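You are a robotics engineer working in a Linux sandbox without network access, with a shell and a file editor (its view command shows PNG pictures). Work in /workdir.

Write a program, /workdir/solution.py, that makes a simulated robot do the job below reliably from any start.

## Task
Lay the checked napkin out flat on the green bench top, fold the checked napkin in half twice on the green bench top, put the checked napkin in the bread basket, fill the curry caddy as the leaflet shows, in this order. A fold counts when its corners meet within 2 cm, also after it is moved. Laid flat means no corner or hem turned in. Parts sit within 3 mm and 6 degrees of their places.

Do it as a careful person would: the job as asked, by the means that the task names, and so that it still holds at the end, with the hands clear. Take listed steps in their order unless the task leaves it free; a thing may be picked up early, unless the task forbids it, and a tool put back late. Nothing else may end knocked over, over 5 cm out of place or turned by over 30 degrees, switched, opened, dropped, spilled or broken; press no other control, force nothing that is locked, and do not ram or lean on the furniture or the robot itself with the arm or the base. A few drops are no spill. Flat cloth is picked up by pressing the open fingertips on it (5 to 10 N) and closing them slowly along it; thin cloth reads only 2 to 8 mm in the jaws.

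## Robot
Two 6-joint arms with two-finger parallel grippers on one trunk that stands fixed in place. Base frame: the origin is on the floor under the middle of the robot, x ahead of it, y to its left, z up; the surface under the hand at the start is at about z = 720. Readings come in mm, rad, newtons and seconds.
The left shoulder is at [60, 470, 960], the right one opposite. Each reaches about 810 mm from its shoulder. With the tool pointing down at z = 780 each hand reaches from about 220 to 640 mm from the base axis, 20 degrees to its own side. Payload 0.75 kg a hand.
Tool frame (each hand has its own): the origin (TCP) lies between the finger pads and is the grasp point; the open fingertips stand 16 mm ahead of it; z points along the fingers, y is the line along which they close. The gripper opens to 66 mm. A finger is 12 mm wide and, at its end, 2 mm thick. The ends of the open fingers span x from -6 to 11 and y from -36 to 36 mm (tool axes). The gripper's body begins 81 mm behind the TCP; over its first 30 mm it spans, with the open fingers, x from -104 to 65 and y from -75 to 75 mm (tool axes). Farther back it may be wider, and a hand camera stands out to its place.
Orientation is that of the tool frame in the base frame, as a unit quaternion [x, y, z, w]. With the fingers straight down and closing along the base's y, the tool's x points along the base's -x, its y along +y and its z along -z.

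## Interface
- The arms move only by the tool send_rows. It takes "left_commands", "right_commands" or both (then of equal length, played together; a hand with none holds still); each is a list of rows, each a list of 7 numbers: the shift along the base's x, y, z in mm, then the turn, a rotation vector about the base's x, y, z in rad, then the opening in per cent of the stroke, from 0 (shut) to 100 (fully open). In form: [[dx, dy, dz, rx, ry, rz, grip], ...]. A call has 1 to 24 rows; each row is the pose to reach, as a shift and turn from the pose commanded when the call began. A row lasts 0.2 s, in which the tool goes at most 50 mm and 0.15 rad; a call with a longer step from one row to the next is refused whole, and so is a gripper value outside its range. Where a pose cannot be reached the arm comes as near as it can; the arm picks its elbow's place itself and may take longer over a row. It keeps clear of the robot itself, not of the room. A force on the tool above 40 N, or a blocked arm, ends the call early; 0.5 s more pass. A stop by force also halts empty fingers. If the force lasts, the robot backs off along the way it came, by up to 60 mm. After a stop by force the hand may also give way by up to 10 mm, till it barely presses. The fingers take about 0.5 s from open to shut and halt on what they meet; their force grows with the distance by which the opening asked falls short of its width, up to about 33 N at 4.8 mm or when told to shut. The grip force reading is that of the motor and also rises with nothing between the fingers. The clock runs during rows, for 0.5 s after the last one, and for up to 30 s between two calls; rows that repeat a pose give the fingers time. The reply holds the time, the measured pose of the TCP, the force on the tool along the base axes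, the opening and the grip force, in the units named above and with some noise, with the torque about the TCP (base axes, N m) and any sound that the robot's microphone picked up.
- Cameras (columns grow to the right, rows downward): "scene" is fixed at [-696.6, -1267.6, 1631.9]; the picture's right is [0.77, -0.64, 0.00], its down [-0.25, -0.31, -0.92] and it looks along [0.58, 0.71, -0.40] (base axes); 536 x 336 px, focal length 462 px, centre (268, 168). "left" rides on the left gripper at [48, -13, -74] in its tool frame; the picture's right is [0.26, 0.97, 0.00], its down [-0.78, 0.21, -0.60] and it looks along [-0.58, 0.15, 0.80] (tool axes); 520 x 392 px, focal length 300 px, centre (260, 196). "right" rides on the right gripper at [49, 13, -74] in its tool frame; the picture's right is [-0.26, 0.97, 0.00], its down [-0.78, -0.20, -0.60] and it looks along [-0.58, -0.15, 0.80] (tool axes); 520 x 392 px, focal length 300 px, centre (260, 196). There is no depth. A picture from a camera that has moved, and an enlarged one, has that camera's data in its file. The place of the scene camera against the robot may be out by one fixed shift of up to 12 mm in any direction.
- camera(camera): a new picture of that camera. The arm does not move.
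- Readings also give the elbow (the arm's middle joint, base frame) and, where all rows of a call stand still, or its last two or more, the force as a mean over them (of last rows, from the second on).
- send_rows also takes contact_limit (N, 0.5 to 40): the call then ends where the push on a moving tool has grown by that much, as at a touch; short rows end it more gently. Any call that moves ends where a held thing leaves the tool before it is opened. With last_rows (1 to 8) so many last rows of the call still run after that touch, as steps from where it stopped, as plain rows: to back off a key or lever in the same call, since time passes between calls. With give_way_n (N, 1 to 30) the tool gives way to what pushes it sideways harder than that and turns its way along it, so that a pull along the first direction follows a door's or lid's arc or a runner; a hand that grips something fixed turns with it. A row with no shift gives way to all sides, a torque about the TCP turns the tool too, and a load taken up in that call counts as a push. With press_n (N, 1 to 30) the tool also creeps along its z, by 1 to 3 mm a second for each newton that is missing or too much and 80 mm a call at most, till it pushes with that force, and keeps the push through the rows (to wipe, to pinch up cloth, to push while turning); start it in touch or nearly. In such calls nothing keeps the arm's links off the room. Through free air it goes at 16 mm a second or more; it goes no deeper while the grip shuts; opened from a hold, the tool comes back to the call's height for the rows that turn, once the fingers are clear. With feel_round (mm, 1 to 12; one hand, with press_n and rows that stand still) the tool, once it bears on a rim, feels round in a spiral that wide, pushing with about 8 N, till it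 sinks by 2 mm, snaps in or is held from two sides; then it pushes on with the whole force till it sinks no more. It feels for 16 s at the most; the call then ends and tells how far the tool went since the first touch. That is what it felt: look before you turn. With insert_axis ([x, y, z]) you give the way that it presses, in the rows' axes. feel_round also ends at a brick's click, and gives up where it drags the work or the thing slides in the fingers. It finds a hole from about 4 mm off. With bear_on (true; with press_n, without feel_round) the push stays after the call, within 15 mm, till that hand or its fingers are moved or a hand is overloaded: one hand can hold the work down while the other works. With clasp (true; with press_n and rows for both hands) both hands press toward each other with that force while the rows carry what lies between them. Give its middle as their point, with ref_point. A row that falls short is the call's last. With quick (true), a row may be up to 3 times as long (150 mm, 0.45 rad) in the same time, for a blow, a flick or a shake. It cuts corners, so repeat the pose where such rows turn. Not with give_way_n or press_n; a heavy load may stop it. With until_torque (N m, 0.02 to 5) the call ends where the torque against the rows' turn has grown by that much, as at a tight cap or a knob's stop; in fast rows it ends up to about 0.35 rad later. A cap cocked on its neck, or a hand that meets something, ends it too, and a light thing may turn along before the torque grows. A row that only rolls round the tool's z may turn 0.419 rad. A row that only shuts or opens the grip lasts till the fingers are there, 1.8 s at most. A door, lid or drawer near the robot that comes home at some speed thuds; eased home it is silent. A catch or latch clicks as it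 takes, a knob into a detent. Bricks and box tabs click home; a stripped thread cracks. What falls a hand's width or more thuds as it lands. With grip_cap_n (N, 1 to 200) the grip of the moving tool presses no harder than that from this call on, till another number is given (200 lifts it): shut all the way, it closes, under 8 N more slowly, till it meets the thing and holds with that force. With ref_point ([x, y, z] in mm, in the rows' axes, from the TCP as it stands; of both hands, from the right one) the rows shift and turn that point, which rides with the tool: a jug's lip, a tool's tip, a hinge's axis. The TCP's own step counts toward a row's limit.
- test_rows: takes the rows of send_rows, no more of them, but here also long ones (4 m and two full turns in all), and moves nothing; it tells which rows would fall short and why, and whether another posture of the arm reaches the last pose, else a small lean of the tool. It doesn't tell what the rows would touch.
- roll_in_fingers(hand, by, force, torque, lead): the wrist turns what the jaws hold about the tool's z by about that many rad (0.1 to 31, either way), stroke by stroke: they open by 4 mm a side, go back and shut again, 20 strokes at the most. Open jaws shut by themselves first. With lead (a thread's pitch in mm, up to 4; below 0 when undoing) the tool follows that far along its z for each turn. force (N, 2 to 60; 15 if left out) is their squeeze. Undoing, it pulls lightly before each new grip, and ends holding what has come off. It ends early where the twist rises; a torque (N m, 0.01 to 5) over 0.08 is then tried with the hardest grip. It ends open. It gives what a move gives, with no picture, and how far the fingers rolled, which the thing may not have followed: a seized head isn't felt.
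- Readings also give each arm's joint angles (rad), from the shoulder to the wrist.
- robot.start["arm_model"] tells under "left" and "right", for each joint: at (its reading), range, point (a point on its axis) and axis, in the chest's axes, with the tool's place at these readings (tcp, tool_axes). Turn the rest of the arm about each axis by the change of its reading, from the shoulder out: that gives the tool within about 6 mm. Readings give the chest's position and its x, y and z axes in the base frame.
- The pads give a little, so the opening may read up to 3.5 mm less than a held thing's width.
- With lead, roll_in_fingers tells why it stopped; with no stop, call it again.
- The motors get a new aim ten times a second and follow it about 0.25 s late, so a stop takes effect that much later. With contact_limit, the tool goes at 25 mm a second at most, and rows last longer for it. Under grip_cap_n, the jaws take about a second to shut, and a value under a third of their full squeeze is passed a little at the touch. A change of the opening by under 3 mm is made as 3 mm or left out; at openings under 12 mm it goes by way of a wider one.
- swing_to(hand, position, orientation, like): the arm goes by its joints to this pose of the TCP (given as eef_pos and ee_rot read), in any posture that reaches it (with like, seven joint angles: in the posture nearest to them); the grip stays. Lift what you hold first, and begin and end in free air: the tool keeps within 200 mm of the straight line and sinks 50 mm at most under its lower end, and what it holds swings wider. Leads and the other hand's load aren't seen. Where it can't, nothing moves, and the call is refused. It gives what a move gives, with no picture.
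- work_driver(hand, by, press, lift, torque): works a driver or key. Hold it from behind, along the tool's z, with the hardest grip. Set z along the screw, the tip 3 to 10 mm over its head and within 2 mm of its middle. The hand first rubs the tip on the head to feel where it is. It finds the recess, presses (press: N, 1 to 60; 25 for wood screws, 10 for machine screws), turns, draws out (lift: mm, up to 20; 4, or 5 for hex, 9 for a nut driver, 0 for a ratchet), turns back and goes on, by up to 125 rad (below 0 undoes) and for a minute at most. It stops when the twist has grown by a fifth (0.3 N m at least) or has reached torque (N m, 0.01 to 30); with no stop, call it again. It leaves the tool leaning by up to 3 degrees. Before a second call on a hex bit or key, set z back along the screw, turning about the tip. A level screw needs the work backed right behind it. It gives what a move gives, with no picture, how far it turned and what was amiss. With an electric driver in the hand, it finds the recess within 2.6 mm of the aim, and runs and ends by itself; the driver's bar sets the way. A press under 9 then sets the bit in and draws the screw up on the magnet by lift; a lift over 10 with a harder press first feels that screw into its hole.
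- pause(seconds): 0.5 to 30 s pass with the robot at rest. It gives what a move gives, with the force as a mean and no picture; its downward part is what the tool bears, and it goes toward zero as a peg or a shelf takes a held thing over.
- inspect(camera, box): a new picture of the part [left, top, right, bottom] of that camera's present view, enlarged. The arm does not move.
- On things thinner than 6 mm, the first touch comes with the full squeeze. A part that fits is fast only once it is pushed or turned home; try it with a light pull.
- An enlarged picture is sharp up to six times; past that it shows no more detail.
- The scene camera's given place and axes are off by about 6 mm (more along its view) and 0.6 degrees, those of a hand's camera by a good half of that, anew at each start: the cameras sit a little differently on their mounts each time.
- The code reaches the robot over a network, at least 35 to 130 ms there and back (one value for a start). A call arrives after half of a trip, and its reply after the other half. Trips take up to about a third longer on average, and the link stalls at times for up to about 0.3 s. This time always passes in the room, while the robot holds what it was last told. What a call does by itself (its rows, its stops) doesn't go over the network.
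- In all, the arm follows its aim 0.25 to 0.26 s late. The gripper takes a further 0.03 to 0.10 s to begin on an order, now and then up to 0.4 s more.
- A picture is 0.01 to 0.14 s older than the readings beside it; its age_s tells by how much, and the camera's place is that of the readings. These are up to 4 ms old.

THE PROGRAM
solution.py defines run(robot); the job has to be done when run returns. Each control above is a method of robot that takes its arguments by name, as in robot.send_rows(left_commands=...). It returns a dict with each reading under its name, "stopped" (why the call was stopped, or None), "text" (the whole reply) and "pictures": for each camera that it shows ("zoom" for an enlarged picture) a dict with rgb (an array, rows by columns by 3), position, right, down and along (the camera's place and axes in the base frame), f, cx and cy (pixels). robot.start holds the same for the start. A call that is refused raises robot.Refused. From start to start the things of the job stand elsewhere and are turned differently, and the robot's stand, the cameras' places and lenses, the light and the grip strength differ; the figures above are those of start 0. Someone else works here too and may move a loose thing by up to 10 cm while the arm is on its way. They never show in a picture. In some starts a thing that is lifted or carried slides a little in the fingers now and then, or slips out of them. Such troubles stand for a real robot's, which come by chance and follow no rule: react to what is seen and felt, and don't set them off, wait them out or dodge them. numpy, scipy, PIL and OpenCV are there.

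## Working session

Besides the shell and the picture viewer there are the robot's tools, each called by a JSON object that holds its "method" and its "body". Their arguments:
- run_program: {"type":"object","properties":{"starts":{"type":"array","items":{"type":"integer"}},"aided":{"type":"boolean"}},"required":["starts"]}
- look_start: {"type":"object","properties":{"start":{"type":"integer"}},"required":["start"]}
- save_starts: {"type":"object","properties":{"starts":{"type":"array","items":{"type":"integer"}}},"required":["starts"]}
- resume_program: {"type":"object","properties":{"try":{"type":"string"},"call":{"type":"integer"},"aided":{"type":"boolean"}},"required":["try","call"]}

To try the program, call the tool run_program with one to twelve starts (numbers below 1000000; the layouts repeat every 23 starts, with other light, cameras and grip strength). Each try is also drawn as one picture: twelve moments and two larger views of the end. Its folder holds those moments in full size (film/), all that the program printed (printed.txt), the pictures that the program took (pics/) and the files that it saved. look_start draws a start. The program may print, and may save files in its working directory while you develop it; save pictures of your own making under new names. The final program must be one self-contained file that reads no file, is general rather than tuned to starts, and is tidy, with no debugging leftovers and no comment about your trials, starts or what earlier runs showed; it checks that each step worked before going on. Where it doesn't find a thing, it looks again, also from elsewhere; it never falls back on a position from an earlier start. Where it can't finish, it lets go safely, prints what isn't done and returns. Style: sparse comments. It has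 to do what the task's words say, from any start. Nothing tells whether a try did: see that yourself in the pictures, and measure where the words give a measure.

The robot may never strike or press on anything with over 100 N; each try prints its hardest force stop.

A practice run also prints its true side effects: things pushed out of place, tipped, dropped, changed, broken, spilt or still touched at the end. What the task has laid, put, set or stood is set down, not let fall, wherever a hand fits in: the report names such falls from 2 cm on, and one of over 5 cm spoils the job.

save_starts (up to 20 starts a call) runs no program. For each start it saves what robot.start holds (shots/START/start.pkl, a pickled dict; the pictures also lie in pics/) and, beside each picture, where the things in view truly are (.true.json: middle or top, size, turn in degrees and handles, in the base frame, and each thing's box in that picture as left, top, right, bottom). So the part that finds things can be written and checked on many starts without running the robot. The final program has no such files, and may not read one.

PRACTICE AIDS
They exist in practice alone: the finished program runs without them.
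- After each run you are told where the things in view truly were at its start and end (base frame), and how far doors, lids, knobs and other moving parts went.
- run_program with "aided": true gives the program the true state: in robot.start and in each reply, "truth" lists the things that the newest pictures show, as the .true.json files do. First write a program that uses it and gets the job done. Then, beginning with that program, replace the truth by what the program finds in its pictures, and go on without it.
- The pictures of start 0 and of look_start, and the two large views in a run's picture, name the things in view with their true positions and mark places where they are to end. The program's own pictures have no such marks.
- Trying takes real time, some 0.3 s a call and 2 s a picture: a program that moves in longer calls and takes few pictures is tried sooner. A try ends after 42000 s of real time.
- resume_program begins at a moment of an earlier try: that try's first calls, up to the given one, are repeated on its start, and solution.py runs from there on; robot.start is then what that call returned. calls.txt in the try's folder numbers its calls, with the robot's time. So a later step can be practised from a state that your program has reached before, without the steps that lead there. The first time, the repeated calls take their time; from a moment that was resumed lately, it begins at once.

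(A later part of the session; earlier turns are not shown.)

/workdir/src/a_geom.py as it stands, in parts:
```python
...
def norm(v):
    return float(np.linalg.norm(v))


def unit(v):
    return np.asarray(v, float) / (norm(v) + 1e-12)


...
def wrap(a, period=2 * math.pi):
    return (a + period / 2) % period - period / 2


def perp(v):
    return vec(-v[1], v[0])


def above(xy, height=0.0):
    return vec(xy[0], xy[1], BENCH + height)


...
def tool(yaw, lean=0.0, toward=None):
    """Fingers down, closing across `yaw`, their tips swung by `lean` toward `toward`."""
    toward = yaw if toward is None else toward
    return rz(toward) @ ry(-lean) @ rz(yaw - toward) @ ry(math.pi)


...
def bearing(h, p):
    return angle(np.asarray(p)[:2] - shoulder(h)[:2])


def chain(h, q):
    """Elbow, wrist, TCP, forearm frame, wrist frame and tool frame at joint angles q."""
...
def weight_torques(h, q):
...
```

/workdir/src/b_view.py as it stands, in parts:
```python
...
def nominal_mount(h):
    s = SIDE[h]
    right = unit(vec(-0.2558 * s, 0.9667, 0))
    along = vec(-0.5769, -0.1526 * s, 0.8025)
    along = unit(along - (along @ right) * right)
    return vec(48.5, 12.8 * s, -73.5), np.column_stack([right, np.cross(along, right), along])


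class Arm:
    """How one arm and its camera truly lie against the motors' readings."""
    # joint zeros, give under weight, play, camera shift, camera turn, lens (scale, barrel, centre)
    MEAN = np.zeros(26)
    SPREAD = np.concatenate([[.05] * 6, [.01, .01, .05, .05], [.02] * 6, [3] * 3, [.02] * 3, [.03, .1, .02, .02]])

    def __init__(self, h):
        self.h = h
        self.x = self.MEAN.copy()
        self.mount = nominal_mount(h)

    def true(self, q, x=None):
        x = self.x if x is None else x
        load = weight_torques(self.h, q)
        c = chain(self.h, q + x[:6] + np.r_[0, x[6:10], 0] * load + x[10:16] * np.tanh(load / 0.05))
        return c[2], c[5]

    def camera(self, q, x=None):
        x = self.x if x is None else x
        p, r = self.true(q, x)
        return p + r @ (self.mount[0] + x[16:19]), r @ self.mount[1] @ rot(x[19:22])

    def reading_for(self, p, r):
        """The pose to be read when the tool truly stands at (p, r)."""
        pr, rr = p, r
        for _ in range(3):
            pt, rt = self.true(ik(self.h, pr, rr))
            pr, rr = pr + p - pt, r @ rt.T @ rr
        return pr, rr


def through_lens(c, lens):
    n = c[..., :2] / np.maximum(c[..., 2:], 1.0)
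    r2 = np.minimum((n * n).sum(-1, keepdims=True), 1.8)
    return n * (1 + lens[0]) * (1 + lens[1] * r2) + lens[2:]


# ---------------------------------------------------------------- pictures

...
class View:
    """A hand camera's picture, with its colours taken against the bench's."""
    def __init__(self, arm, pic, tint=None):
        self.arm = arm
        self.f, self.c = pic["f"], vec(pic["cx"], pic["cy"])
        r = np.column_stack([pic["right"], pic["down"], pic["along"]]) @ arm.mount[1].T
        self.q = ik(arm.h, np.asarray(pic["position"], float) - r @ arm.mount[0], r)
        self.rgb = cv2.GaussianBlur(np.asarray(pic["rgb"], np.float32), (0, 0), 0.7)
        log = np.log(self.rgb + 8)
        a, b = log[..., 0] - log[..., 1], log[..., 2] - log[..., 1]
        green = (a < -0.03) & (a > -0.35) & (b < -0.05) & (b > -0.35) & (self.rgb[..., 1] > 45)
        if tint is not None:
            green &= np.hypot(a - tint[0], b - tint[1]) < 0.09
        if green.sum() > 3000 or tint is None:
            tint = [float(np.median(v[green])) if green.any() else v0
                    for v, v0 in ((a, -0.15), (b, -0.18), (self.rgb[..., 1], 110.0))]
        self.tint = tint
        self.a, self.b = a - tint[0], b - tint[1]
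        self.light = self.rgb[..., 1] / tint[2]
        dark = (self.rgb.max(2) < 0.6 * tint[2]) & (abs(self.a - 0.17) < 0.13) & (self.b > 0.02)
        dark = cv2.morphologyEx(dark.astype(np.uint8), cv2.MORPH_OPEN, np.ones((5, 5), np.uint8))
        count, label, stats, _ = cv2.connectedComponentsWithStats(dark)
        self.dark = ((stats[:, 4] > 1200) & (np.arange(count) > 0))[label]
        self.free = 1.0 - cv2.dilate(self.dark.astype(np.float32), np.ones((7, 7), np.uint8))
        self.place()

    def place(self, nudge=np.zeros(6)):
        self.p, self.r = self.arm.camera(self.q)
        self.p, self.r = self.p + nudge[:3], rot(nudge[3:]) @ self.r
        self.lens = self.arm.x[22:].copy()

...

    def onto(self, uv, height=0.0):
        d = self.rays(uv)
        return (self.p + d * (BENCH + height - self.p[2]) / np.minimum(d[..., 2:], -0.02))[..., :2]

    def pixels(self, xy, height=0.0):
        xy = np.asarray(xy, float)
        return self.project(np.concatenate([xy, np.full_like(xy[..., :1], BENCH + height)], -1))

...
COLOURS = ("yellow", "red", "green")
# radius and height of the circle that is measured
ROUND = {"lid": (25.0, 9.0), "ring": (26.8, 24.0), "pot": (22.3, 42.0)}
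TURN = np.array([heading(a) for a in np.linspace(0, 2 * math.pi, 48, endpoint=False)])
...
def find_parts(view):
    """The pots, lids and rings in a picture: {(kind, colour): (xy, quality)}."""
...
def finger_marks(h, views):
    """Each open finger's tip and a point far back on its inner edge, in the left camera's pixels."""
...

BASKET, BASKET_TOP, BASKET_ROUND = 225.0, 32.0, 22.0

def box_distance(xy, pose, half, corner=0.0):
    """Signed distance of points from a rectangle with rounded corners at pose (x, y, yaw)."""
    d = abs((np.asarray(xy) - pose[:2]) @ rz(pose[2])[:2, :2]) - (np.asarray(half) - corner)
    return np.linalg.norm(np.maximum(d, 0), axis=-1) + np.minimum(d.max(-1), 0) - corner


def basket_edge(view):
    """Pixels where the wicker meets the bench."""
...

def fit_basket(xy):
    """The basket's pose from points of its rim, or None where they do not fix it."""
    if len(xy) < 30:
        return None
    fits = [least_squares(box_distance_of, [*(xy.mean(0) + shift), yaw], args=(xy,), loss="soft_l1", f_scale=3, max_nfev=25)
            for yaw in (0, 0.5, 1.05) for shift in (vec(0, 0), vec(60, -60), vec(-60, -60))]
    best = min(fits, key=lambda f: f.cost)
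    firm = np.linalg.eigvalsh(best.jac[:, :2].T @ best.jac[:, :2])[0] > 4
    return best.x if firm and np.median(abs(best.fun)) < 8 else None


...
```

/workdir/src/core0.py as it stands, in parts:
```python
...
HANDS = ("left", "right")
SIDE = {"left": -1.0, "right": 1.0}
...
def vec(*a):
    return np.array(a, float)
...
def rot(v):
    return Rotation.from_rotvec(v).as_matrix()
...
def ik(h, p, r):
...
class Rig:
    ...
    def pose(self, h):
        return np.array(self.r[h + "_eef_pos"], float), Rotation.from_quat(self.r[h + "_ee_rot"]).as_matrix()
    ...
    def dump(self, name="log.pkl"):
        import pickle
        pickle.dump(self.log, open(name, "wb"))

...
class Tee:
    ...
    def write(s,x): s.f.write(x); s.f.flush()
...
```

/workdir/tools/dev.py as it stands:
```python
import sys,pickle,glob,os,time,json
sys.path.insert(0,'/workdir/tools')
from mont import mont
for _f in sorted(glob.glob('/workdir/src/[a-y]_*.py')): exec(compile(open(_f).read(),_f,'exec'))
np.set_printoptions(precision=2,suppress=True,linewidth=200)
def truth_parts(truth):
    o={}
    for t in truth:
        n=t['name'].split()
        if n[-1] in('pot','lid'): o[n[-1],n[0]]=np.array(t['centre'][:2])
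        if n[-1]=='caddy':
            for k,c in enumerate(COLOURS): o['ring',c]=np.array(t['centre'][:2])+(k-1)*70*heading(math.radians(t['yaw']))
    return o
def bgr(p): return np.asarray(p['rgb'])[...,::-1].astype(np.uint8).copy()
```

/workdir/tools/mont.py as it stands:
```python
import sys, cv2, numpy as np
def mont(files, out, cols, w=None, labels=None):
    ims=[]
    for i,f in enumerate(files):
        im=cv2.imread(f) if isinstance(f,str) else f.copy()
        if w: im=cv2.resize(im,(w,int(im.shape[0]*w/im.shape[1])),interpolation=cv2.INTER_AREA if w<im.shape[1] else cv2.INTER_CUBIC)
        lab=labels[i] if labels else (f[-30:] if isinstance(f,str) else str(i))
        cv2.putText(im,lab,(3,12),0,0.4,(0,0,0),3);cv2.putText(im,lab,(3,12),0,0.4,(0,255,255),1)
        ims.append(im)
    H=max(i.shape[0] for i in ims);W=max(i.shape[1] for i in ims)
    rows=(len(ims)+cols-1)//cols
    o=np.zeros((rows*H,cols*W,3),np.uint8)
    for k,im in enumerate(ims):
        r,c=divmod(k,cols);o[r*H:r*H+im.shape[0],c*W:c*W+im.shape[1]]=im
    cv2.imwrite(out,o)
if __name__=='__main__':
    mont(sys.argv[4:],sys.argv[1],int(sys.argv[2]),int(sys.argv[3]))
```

View /workdir/view/a.png

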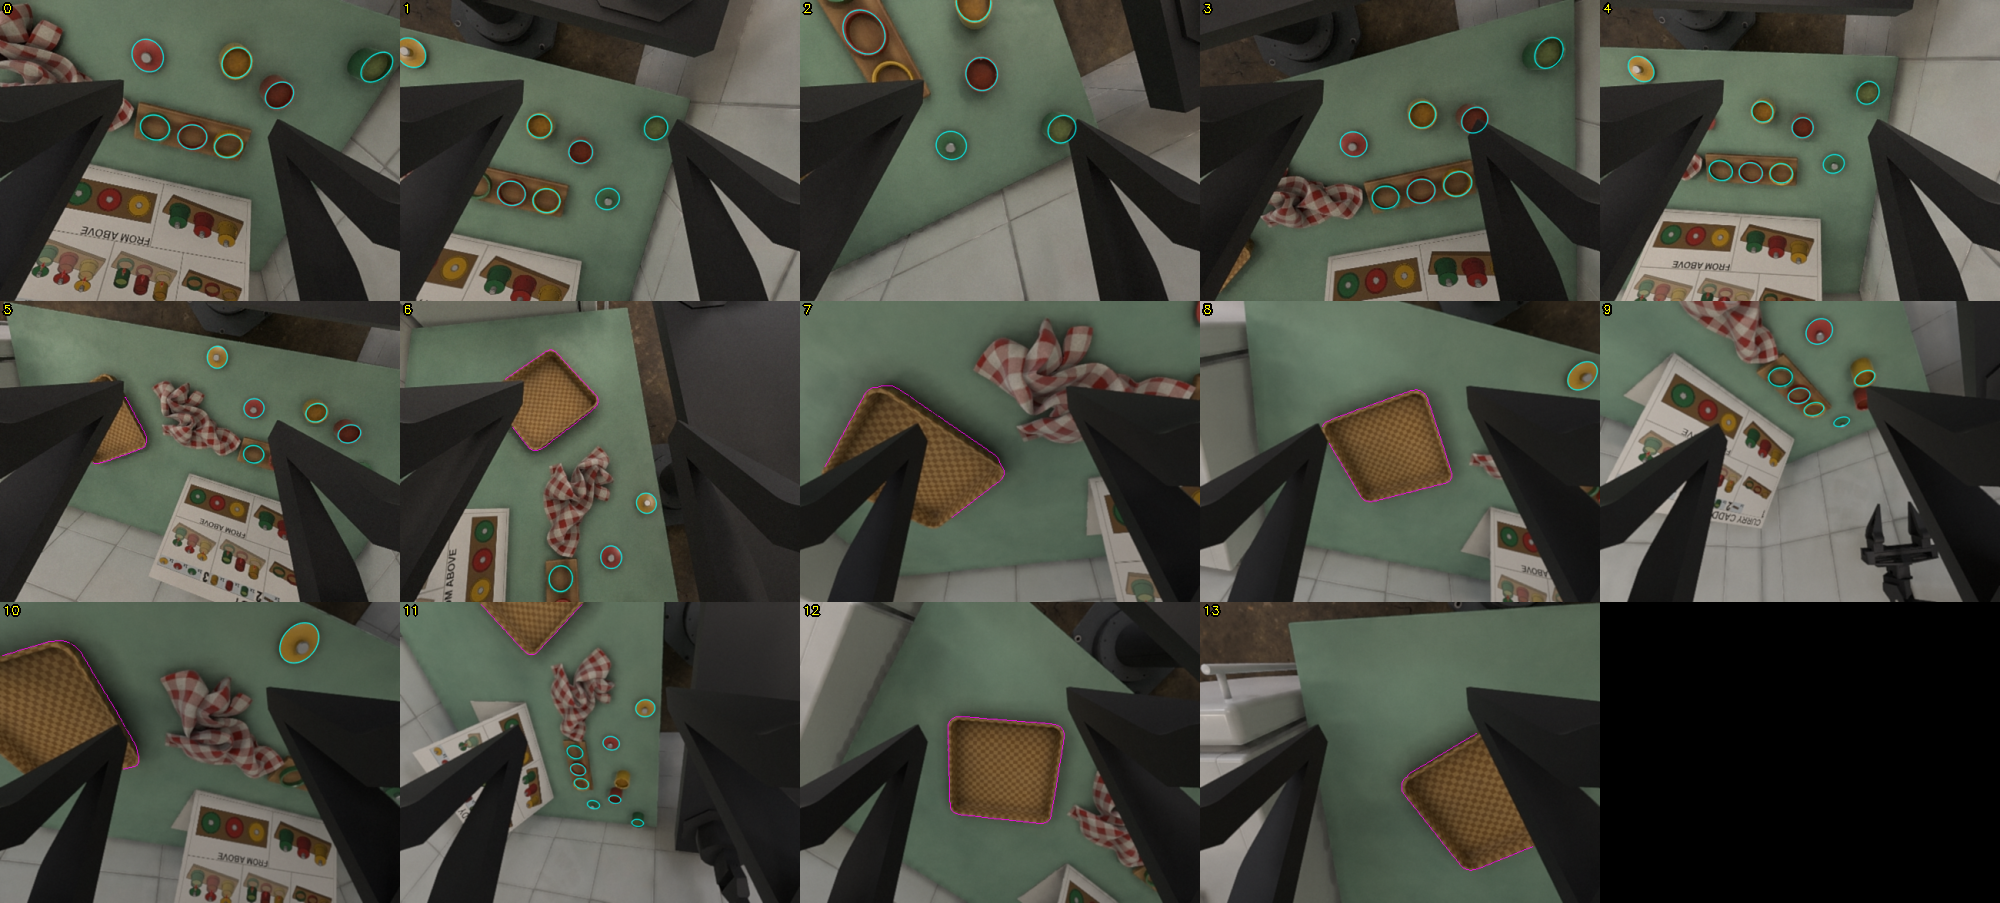

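```bash
cd /workdir; python3 - <<'E'
s=open('src/b_view.py').read()
a=s.index('class Arm:'); b=s.index('    def reading_for')
s=s[:a]+'''class Arm:
    """How one arm and its camera truly lie against the motors' readings."""
    # joint zeros, give under weight, camera shift, camera turn
    SPREAD = vec(.012, .012, .015, .04, .04, .05, .001, .0015, .015, .015, 2.5, 2.5, 2.5, .008, .008, .008)

    def __init__(self, h):
        self.h = h
        self.x = np.zeros(16)
        self.mount = nominal_mount(h)

    def true(self, q, load=None):
        load = weight_torques(self.h, q) if load is None else load
        c = chain(self.h, q + self.x[:6] + np.r_[0, self.x[6:10], 0] * load)
        return c[2], c[5]

    def lens(self):
        return self.mount[0] + self.x[10:13], self.mount[1] @ rot(self.x[13:])

'''+s[b:]
a=s.index('def through_lens'); b=s.index('# ---------------------------------------------------------------- pictures')
s=s[:a]+s[b:]
a=s.index('    def place(self'); b=s.index('    def onto(')
s=s[:a]+'''    def place(self):
        (p, r), (shift, turn) = self.arm.true(self.q, self.load), self.arm.lens()
        self.p, self.r = p + r @ shift, r @ turn

    def project(self, points):
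        c = (np.asarray(points, float) - self.p) @ self.r
        return np.where(c[..., 2:] > 5, c[..., :2] / np.maximum(c[..., 2:], 5) * self.f + self.c, -1e4)

    def rays(self, uv):
        n = (np.asarray(uv, float) - self.c) / self.f
        return np.concatenate([n, np.ones_like(n[..., :1])], -1) @ self.r.T

'''+s[b:]
s=s.replace("        self.rgb = cv2.Gauss","        self.load = weight_torques(arm.h, self.q)\n        self.rgb = cv2.Gauss")
s=s.replace('"lid": (25.0, 9.0)','"lid": (25.0, 8.5)')
a=s.index('def fit_basket')
s=s[:a]+'''def off_basket(view, uv, pose):
    """How far these pixels lie outside the basket's outline, in mm."""
    return np.minimum(box_distance(view.onto(uv, BASKET_TOP), pose, BASKET / 2, BASKET_ROUND),
                      box_distance(view.onto(uv, 2.0), pose, BASKET_FOOT / 2, BASKET_ROUND))


def fit_basket(edges):
    """The basket's pose from (view, edge pixels) pairs, or None where they do not fix it."""
    edges = [(v, uv[::1 + len(uv) // 60]) for v, uv in edges if len(uv) > 40]
    if not edges:
        return None
    mid = np.vstack([v.onto(uv, BASKET_TOP) for v, uv in edges]).mean(0)
    fits = [least_squares(lambda pose: np.concatenate([off_basket(v, uv, pose) for v, uv in edges]), [*(mid + shift), yaw],
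                          loss="soft_l1", f_scale=3, x_scale=[100, 100, 1], max_nfev=15)
            for yaw in (0, 0.5, 1.05) for shift in (vec(0, -10), vec(50, -60), vec(-50, -60))]
    best = min(fits, key=lambda f: f.cost)
    firm = np.linalg.eigvalsh(best.jac[:, :2].T @ best.jac[:, :2])[0] > 0.5
    return best.x if firm and np.median(abs(best.fun)) < 15 else None


# ---------------------------------------------------------------- fitting the arms to what they see

RING_PITCH = 72.0
FINGER_MARKS = np.array([[3.95, -33, 30.83], [-4.97, -33, -53.49], [2.83, 33, 34.65], [-14.16, 33, -42.42]])


def off_fingers(arm, marks):
    flip = vec(1, -SIDE[arm.h], 1)
    shift, turn = arm.lens()
    c = (FINGER_MARKS * flip - shift) @ turn
    uv = c[:, :2] / c[:, 2:] * 300.2 * flip[1::-1] + vec(260, 196)
    across = [perp(unit(marks[i + 1] - marks[i])) for i in (0, 2)]
    return np.r_[uv[0] - marks[0], uv[2] - marks[2], (uv[1] - marks[1]) @ across[0], (uv[3] - marks[3]) @ across[1]]


def calibrate(arms, views, anchor=None):
    """Fits both arms, the parts and the basket to the pictures. Returns the parts' places and the basket's pose."""
    seen = [(v, key, v.pixels(xy, ROUND[key[0]][1]), xy, good)
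            for v in views for key, (xy, good, _) in find_parts(v).items()]
    places = {}
    for key in {s[1] for s in seen}:
        mine = [s for s in seen if s[1] == key]
        places[key] = max(mine, key=lambda s: sum(t[4] / (1 + (norm(s[3] - t[3]) / 25) ** 2) for t in mine))[3]
    seen = [s for s in seen if norm(s[3] - places[s[1]]) < 25 + 0.15 * norm(above(s[3]) - s[0].p)]
    keys = sorted(places)
    edges = [(v, uv[::1 + len(uv) // 24]) for v in views for uv in [basket_edge(v)] if len(uv) > 60]
    basket = fit_basket([(v, basket_edge(v)) for v in views])
    marks = {h: finger_marks(h, [v for v in views if v.arm is arms[h]]) for h in HANDS}
    rings = [keys.index(("ring", c)) for c in COLOURS if ("ring", c) in places]
    groups = [(v, [keys.index(s[1]) for s in seen if s[0] is v], np.array([s[2] for s in seen if s[0] is v])) for v in views]
    heights = vec(*[BENCH + ROUND[k[0]][1] for k in keys])

    def residual(x):
        out = [x[:32]]
        for i, h in enumerate(HANDS):
            arms[h].x = x[16 * i:16 * i + 16] * Arm.SPREAD
            if marks[h] is not None:
                out.append(off_fingers(arms[h], marks[h]) / 1.5)
        points = np.c_[x[35:].reshape(-1, 2), heights]
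        for v, index, uv in groups:
            v.place()
            if index:
                out.append(soften((v.project(points[index]) - uv).ravel() / 0.5))
        if basket is not None:
            out += [soften(off_basket(v, uv, x[32:35] * vec(1, 1, 0.01)) / 2.5) for v, uv in edges]
        if len(rings) == 3:
            out.append(soften((vec(*[norm(points[rings[1]] - points[i]) for i in rings[::2]]) - RING_PITCH) / 0.3))
        if anchor:
            out += [(points[i, :2] - anchor[k]) / 0.4 for i, k in enumerate(keys) if k in anchor]
            out.append((x[32:34] - anchor['basket'][:2]) / 0.4)
        return np.concatenate(out)

    def soften(e):
        return np.sign(e) * scale * np.sqrt(np.log1p((e / scale) ** 2))

    x = np.r_[np.concatenate([arms[h].x / Arm.SPREAD for h in HANDS]),
              np.zeros(3) if basket is None else basket * vec(1, 1, 100), np.ravel([places[k] for k in keys])]
    for scale in (30.0, 6.0, 2.0):
        x = least_squares(residual, x, method="lm", max_nfev=4 * len(x)).x
    calibrate.res = residual(x)
    return dict(zip(keys, x[35:].reshape(-1, 2))), None if basket is None else x[32:35] * vec(1, 1, 0.01)
'''
s=s.replace("BASKET, BASKET_TOP, BASKET_ROUND = 225.0, 32.0, 22.0","BASKET, BASKET_FOOT, BASKET_TOP, BASKET_ROUND = 225.0, 218.0, 32.0, 22.0")
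open('src/b_view.py','w').write(s)
s=open('tools/dev.py').read().replace('*70*','*72*').replace("        if n[-1]=='caddy':","        if t['name']=='bread basket': o['basket']=np.r_[t['centre'][:2],math.radians(t['yaw'])]\n        if n[-1]=='caddy':")
open('tools/dev.py','w').write(s)
E
cat > /tmp/t.py <<'E'
exec(open('/workdir/tools/dev.py').read())
np.set_printoptions(precision=1)
X=[];B=[];keep={}
for s in range(12):
  L=pickle.load(open(f'runs/006_start{s}/log.pkl','rb')); T={}
  for p in L: T.update(truth_parts(p['truth'] or []))
  res=[]
  for anchor in (None,T):
    arms={h:Arm(h) for h in HANDS}; t=time.time()
    V=[View(arms[p['cam']],p) for p in L if p['cam'] in HANDS and p['f']<301]
    P,b=calibrate(arms,V,anchor); t=time.time()-t
    res.append([arms[h].true(ik(h,vec(*p),tool(bearing(h,p),.2)))[0]-p for h,p in (('left',(300,230,740)),('left',(550,230,740)),('right',(300,-40,740)),('right',(550,-40,740)))])
    if not anchor: print(s,'t%.1f'%t,len(P),'err',np.mean([P[k]-T[k] for k in P],0),np.max([norm(P[k]-T[k]) for k in P]).round(1),'basket',b[:2]-T['basket'][:2],np.round(math.degrees(wrap(b[2]-T['basket'][2],math.pi/2)),1),'rms %.2f'%calibrate.res.std(),end=' ')
    else:
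        X+=[arms[h].x for h in HANDS]; keep[s]={h:arms[h].x for h in HANDS}
        for v in V:
            uv=basket_edge(v)
            if len(uv)>60: B.append((v.p,v.rays(uv[::6]),b))
  print('tcp',np.ravel(np.array(res[0])-res[1]),'raw',np.linalg.norm(res[1],axis=1))
np.set_printoptions(precision=2)
X=np.array(X)/Arm.SPREAD
for k in (0,1): print(X[k::2].mean(0),'\n',X[k::2].std(0))
pickle.dump(keep,open('cal006.pkl','wb'))
def f(y):
    o=[]
    for p,d,b in B:
        on=lambda z:(p+d*(720+z-p[2])/d[:,2:])[:,:2]
        o.append(np.minimum(box_distance(on(y[0]),b,y[1]/2,y[2]),box_distance(on(2),b,y[3]/2,y[2])))
    return np.concatenate(o)
r=least_squares(f,[32,225,22,218],loss='soft_l1'); print(r.x,r.fun.std(),np.median(abs(r.fun)))
E
python3 /tmp/t.py
```

```text
0 t11.8 8 err [-4.6  1.5] 7.4 basket [-8.4  1.7] 0.2 rms 0.69 tcp [-4.3  2.4  2.5 -4.2 -0.3  2.2 -2.4  1.  -0.1 -2.6  2.9 -1.1] raw [ 8.9 11.8  5.5  9. ]
1 t11.9 9 err [-3.3 -1. ] 5.6 basket [-1.8  1.4] -0.6 rms 0.65 tcp [-3.9  0.8 -0.1 -2.7 -2.5  0.9 -1.2  0.8 -1.3 -1.7  1.1 -2. ] raw [4.9 5.4 5.2 6.1]
2 t12.5 9 err [-0.3 -0.5] 3.9 basket [-1.2  2. ] -0.5 rms 0.66 tcp [-1.3 -0.4 -1.  -0.9 -1.6 -1.   0.5  0.6 -1.6 -0.2 -0.2 -2.7] raw [0.5 2.1 5.7 7.7]
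3 t9.3 9 err [-4.7  2.6] 8.8 basket [1.9 7.8] 0.2 rms 0.77 tcp [-4.8  5.8  1.3 -2.8  2.6  3.8 -0.1  4.9 -4.4 -2.7  2.1 -5.8] raw [ 2.6  7.8  6.9 10.2]
4 t7.2 9 err [-2.6  0.4] 4.8 basket [-2.3  1.3] 0.1 rms 0.68 tcp [-2.5  1.5  0.9 -1.8 -0.4  2.  -0.9  1.1 -0.4 -1.2  1.3 -0.7] raw [1.8 3.4 3.4 6.9]
5 t7.7 9 err [ 7.5 -4.4] 11.8 basket [-3.  -5.2] -1.1 rms 0.87 tcp [ 2.  -4.6 -2.4  1.9 -4.2 -3.1  2.5 -3.3  0.5  2.5 -4.3 -0.2] raw [10.  13.2  4.8 11.7]
6 t7.4 9 err [ 1.9 -4. ] 7.7 basket [-0.6 -1.7] -0.6 rms 0.70 tcp [-1.7 -3.4 -0.4 -1.  -6.   1.1  0.6 -1.  -0.3  0.4 -1.3 -0.5] raw [5.6 4.2 1.4 6.6]
7 t7.9 9 err [ 3.8 -3.4] 7.4 basket [ 1.  -1.9] -1.3 rms 0.72 tcp [ 1.3 -2.2 -2.2  1.6 -2.3 -1.8  2.2 -1.3 -1.   1.8 -2.8 -1.4] raw [4.  2.7 3.8 9.7]
8 t6.4 9 err [ 3.  -1.5] 4.9 basket [ 3.8 -0.4] 0.1 rms 0.64 tcp [ 2.3 -1.8 -2.2  2.4 -0.7 -1.8  2.3 -0.  -2.   1.3 -2.5 -2.6] raw [4.6 5.3 4.8 4.7]
9 t6.4 9 err [6.  3.9] 9.3 basket [11.9  7.2] 0.5 rms 0.69 tcp [ 4.3  3.  -2.7  4.5  7.  -4.   3.9  2.2 -2.7  3.6 -1.4 -1.6] raw [ 7.9  9.3  9.  11. ]
10 t6.1 9 err [-7.   1.5] 8.6 basket [-1.1  4.7] -0.3 rms 0.66 tcp [-4.6  3.6  1.6 -3.6  0.4  2.8 -3.3  2.2 -1.3 -3.7  3.7 -1.4] raw [ 9.  13.1  4.2  3.7]
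11 t6.9 9 err [-11.2   2.9] 15.7 basket [-6.4  4.8] 0.8 rms 0.72 tcp [-7.8  5.1  3.3 -6.8  0.2  4.2 -5.2  3.3 -0.5 -5.5  6.1 -1.3] raw [ 7.3 13.1  5.8  9.2]
[ 0.01 -0.19 -0.03  0.05 -0.07 -0.33 -1.17  0.29  0.22  0.17  0.07  0.29 -0.86 -0.07 -0.14  0.63] 
 [1.46 1.33 0.98 1.03 0.81 0.78 0.82 0.68 0.47 0.59 0.94 0.5  1.14 0.52 1.14 1.1 ]
[-0.06 -0.23  1.13  0.08 -0.42  0.    1.01 -0.18 -0.1  -0.15  0.03  0.24  1.04 -0.3  -0.04  0.53] 
 [1.09 0.95 0.79 1.21 0.58 0.74 0.65 0.8  0.63 0.51 0.59 0.83 1.01 0.54 0.61 0.31]
[ 29.51 229.77  23.06 215.5 ] 1.420142872479114 0.9290239369767228
```

```bash
cd /workdir && ls -la . src exp tools runs && cat src/a_geom.py
```

```text
.:
total 56
drwxr-xr-x 10 agent agent 4096 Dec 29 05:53 .
drwxr-xr-x 22 root  root  4096 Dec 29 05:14 ..
-rw-r--r--  1 agent agent 4045 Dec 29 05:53 cal006.pkl
drwxr-xr-x  2 agent agent 4096 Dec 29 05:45 exp
drwxr-xr-x  2 agent agent 4096 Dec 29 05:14 pics
drwxr-xr-x 20 agent agent 4096 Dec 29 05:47 runs
drwxr-xr-x 28 agent agent 4096 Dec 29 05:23 shots
-rw-r--r--  1 agent agent 8007 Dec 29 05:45 solution.py
drwxr-xr-x  2 agent agent 4096 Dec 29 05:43 src
drwxr-xr-x  3 agent agent 4096 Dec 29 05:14 start0
drwxr-xr-x  2 agent agent 4096 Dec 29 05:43 tools
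drwxr-xr-x  2 agent agent 4096 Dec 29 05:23 view

exp:
total 20
drwxr-xr-x  2 agent agent 4096 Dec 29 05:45 .
drwxr-xr-x 10 agent agent 4096 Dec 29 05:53 ..
-rw-r--r--  1 agent agent 1191 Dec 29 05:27 e1.py
-rw-r--r--  1 agent agent 1266 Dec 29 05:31 e2.py
-rw-r--r--  1 agent agent 1203 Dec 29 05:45 e3.py

runs:
total 80
drwxr-xr-x 20 agent agent 4096 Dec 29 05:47 .
drwxr-xr-x 10 agent agent 4096 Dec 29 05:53 ..
drwxr-xr-x  4 agent agent 4096 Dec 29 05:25 003_start2
drwxr-xr-x  4 agent agent 4096 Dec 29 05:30 004_start2
drwxr-xr-x  4 agent agent 4096 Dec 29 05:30 004_start3
drwxr-xr-x  4 agent agent 4096 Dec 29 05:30 004_start4
drwxr-xr-x  4 agent agent 4096 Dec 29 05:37 005_start1
drwxr-xr-x  4 agent agent 4096 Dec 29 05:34 005_start5
drwxr-xr-x  4 agent agent 4096 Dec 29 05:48 006_start0
drwxr-xr-x  4 agent agent 4096 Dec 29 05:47 006_start1
drwxr-xr-x  4 agent agent 4096 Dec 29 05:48 006_start10
drwxr-xr-x  4 agent agent 4096 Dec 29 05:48 006_start11
drwxr-xr-x  4 agent agent 4096 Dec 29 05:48 006_start2
drwxr-xr-x  4 agent agent 4096 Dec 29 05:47 006_start3
drwxr-xr-x  4 agent agent 4096 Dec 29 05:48 006_start4
drwxr-xr-x  4 agent agent 4096 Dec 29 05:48 006_start5
drwxr-xr-x  4 agent agent 4096 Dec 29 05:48 006_start6
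drwxr-xr-x  4 agent agent 4096 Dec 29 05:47 006_start7
drwxr-xr-x  4 agent agent 4096 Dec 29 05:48 006_start8
drwxr-xr-x  4 agent agent 4096 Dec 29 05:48 006_start9

src:
total 40
drwxr-xr-x  2 agent agent  4096 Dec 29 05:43 .
drwxr-xr-x 10 agent agent  4096 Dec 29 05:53 ..
-rw-r--r--  1 agent agent  3524 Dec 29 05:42 a_geom.py
-rw-r--r--  1 agent agent 17067 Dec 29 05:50 b_view.py
-rw-r--r--  1 agent agent  6804 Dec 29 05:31 core0.py

tools:
total 20
drwxr-xr-x  2 agent agent 4096 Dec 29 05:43 .
drwxr-xr-x 10 agent agent 4096 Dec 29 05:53 ..
-rw-r--r--  1 agent agent  739 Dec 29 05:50 dev.py
-rw-r--r--  1 agent agent  881 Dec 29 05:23 mont.py
-rw-r--r--  1 agent agent 1302 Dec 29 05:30 ov.py
"""Lays out and folds the napkin, puts it in the basket, then fills the curry caddy."""
import itertools
import math

import cv2
import numpy as np
from scipy import ndimage
from scipy.optimize import least_squares
from scipy.spatial.transform import Rotation

HANDS = ("left", "right")
SIDE = {"left": -1.0, "right": 1.0}
BENCH = 720.0
TIP = 16.0
UP = np.array([0.0, 0.0, 1.0])


class Failed(Exception):
    pass


# ---------------------------------------------------------------- geometry

def vec(*a):
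    return np.array(a, float)


def norm(v):
    return float(np.linalg.norm(v))


def unit(v):
    return np.asarray(v, float) / (norm(v) + 1e-12)


def heading(a):
    return vec(math.cos(a), math.sin(a))


def angle(v):
    return math.atan2(v[1], v[0])


def wrap(a, period=2 * math.pi):
    return (a + period / 2) % period - period / 2


def perp(v):
    return vec(-v[1], v[0])


def above(xy, height=0.0):
    return vec(xy[0], xy[1], BENCH + height)


def rot(v):
    return cv2.Rodrigues(np.asarray(v, float))[0]


def rotvec(m):
    return Rotation.from_matrix(m).as_rotvec()


def rz(a):
    c, s = math.cos(a), math.sin(a)
    return np.array([[c, -s, 0], [s, c, 0], [0, 0, 1.0]])


def ry(a):
    c, s = math.cos(a), math.sin(a)
    return np.array([[c, 0, s], [0, 1.0, 0], [-s, 0, c]])


def tool(yaw, lean=0.0, toward=None):
    """Fingers down, closing across `yaw`, their tips swung by `lean` toward `toward`."""
    toward = yaw if toward is None else toward
    return rz(toward) @ ry(-lean) @ rz(yaw - toward) @ ry(math.pi)


# ---------------------------------------------------------------- arm model

LOW = vec(-3.054, -1.815, 0.035, -3.054, -1.833, -3.054)
HIGH = vec(3.054, 1.222, 3.107, 3.054, 2.199, 3.054)
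UPPER, BEND, FORE, HAND = 305.9, 0.1963, 300.0, 200.0


def shoulder(h):
    return vec(60, -470 * SIDE[h], 960)


def bearing(h, p):
    return angle(np.asarray(p)[:2] - shoulder(h)[:2])


def chain(h, q):
    """Elbow, wrist, TCP, forearm frame, wrist frame and tool frame at joint angles q."""
    s = SIDE[h]
    base = rz(s * q[0])
    fore = base @ ry(q[1] + q[2])
    rolled = fore @ rz(s * q[3])
    r = rolled @ ry(q[4]) @ rz(s * q[5])
    elbow = shoulder(h) + UPPER * (base @ ry(q[1] + BEND))[:, 2]
    wrist = elbow + FORE * fore[:, 2]
    return elbow, wrist, wrist + HAND * r[:, 2], fore, rolled, r


def ik(h, p, r):
    s = SIDE[h]
    w = p - HAND * r[:, 2] - shoulder(h)
    c = (w @ w - UPPER ** 2 - FORE ** 2) / (2 * UPPER * FORE)
    e = math.acos(max(-1.0, min(1.0, c)))
    up = math.atan2(math.hypot(w[0], w[1]), w[2]) - math.atan2(FORE * math.sin(e), UPPER + FORE * math.cos(e))
    m = (rz(angle(w)) @ ry(up + e)).T @ r
    return vec(s * angle(w), up - BEND, e + BEND, s * math.atan2(m[1, 2], m[0, 2]),
               math.acos(max(-1.0, min(1.0, m[2, 2]))), s * math.atan2(m[2, 1], -m[2, 0]))


def reachable(h, p, r, elbow=0.55):
    q = ik(h, p, r)
    return bool((q > LOW + 0.08).all() and (q < HIGH - 0.08).all() and q[2] > elbow and q[4] > 0.3)


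def weight_torques(h, q):
    elbow, wrist, _, fore, rolled, r = chain(h, q)
    s = shoulder(h)
    hand = wrist + 85 * r[:, 2]
    lever = [(0, UP), (0.8 * (elbow - s) / 2 + 0.7 * ((elbow + wrist) / 2 - s) + 0.9 * (hand - s), fore[:, 1]),
             (0.7 * (wrist - elbow) / 2 + 0.9 * (hand - elbow), fore[:, 1]),
             (0.9 * (hand - wrist), SIDE[h] * fore[:, 2]), (0.9 * (hand - wrist), rolled[:, 1])]
    return vec(0, *[(a[0] * x[1] - a[1] * x[0]) * -0.00981 for a, x in lever[1:]], 0)
```

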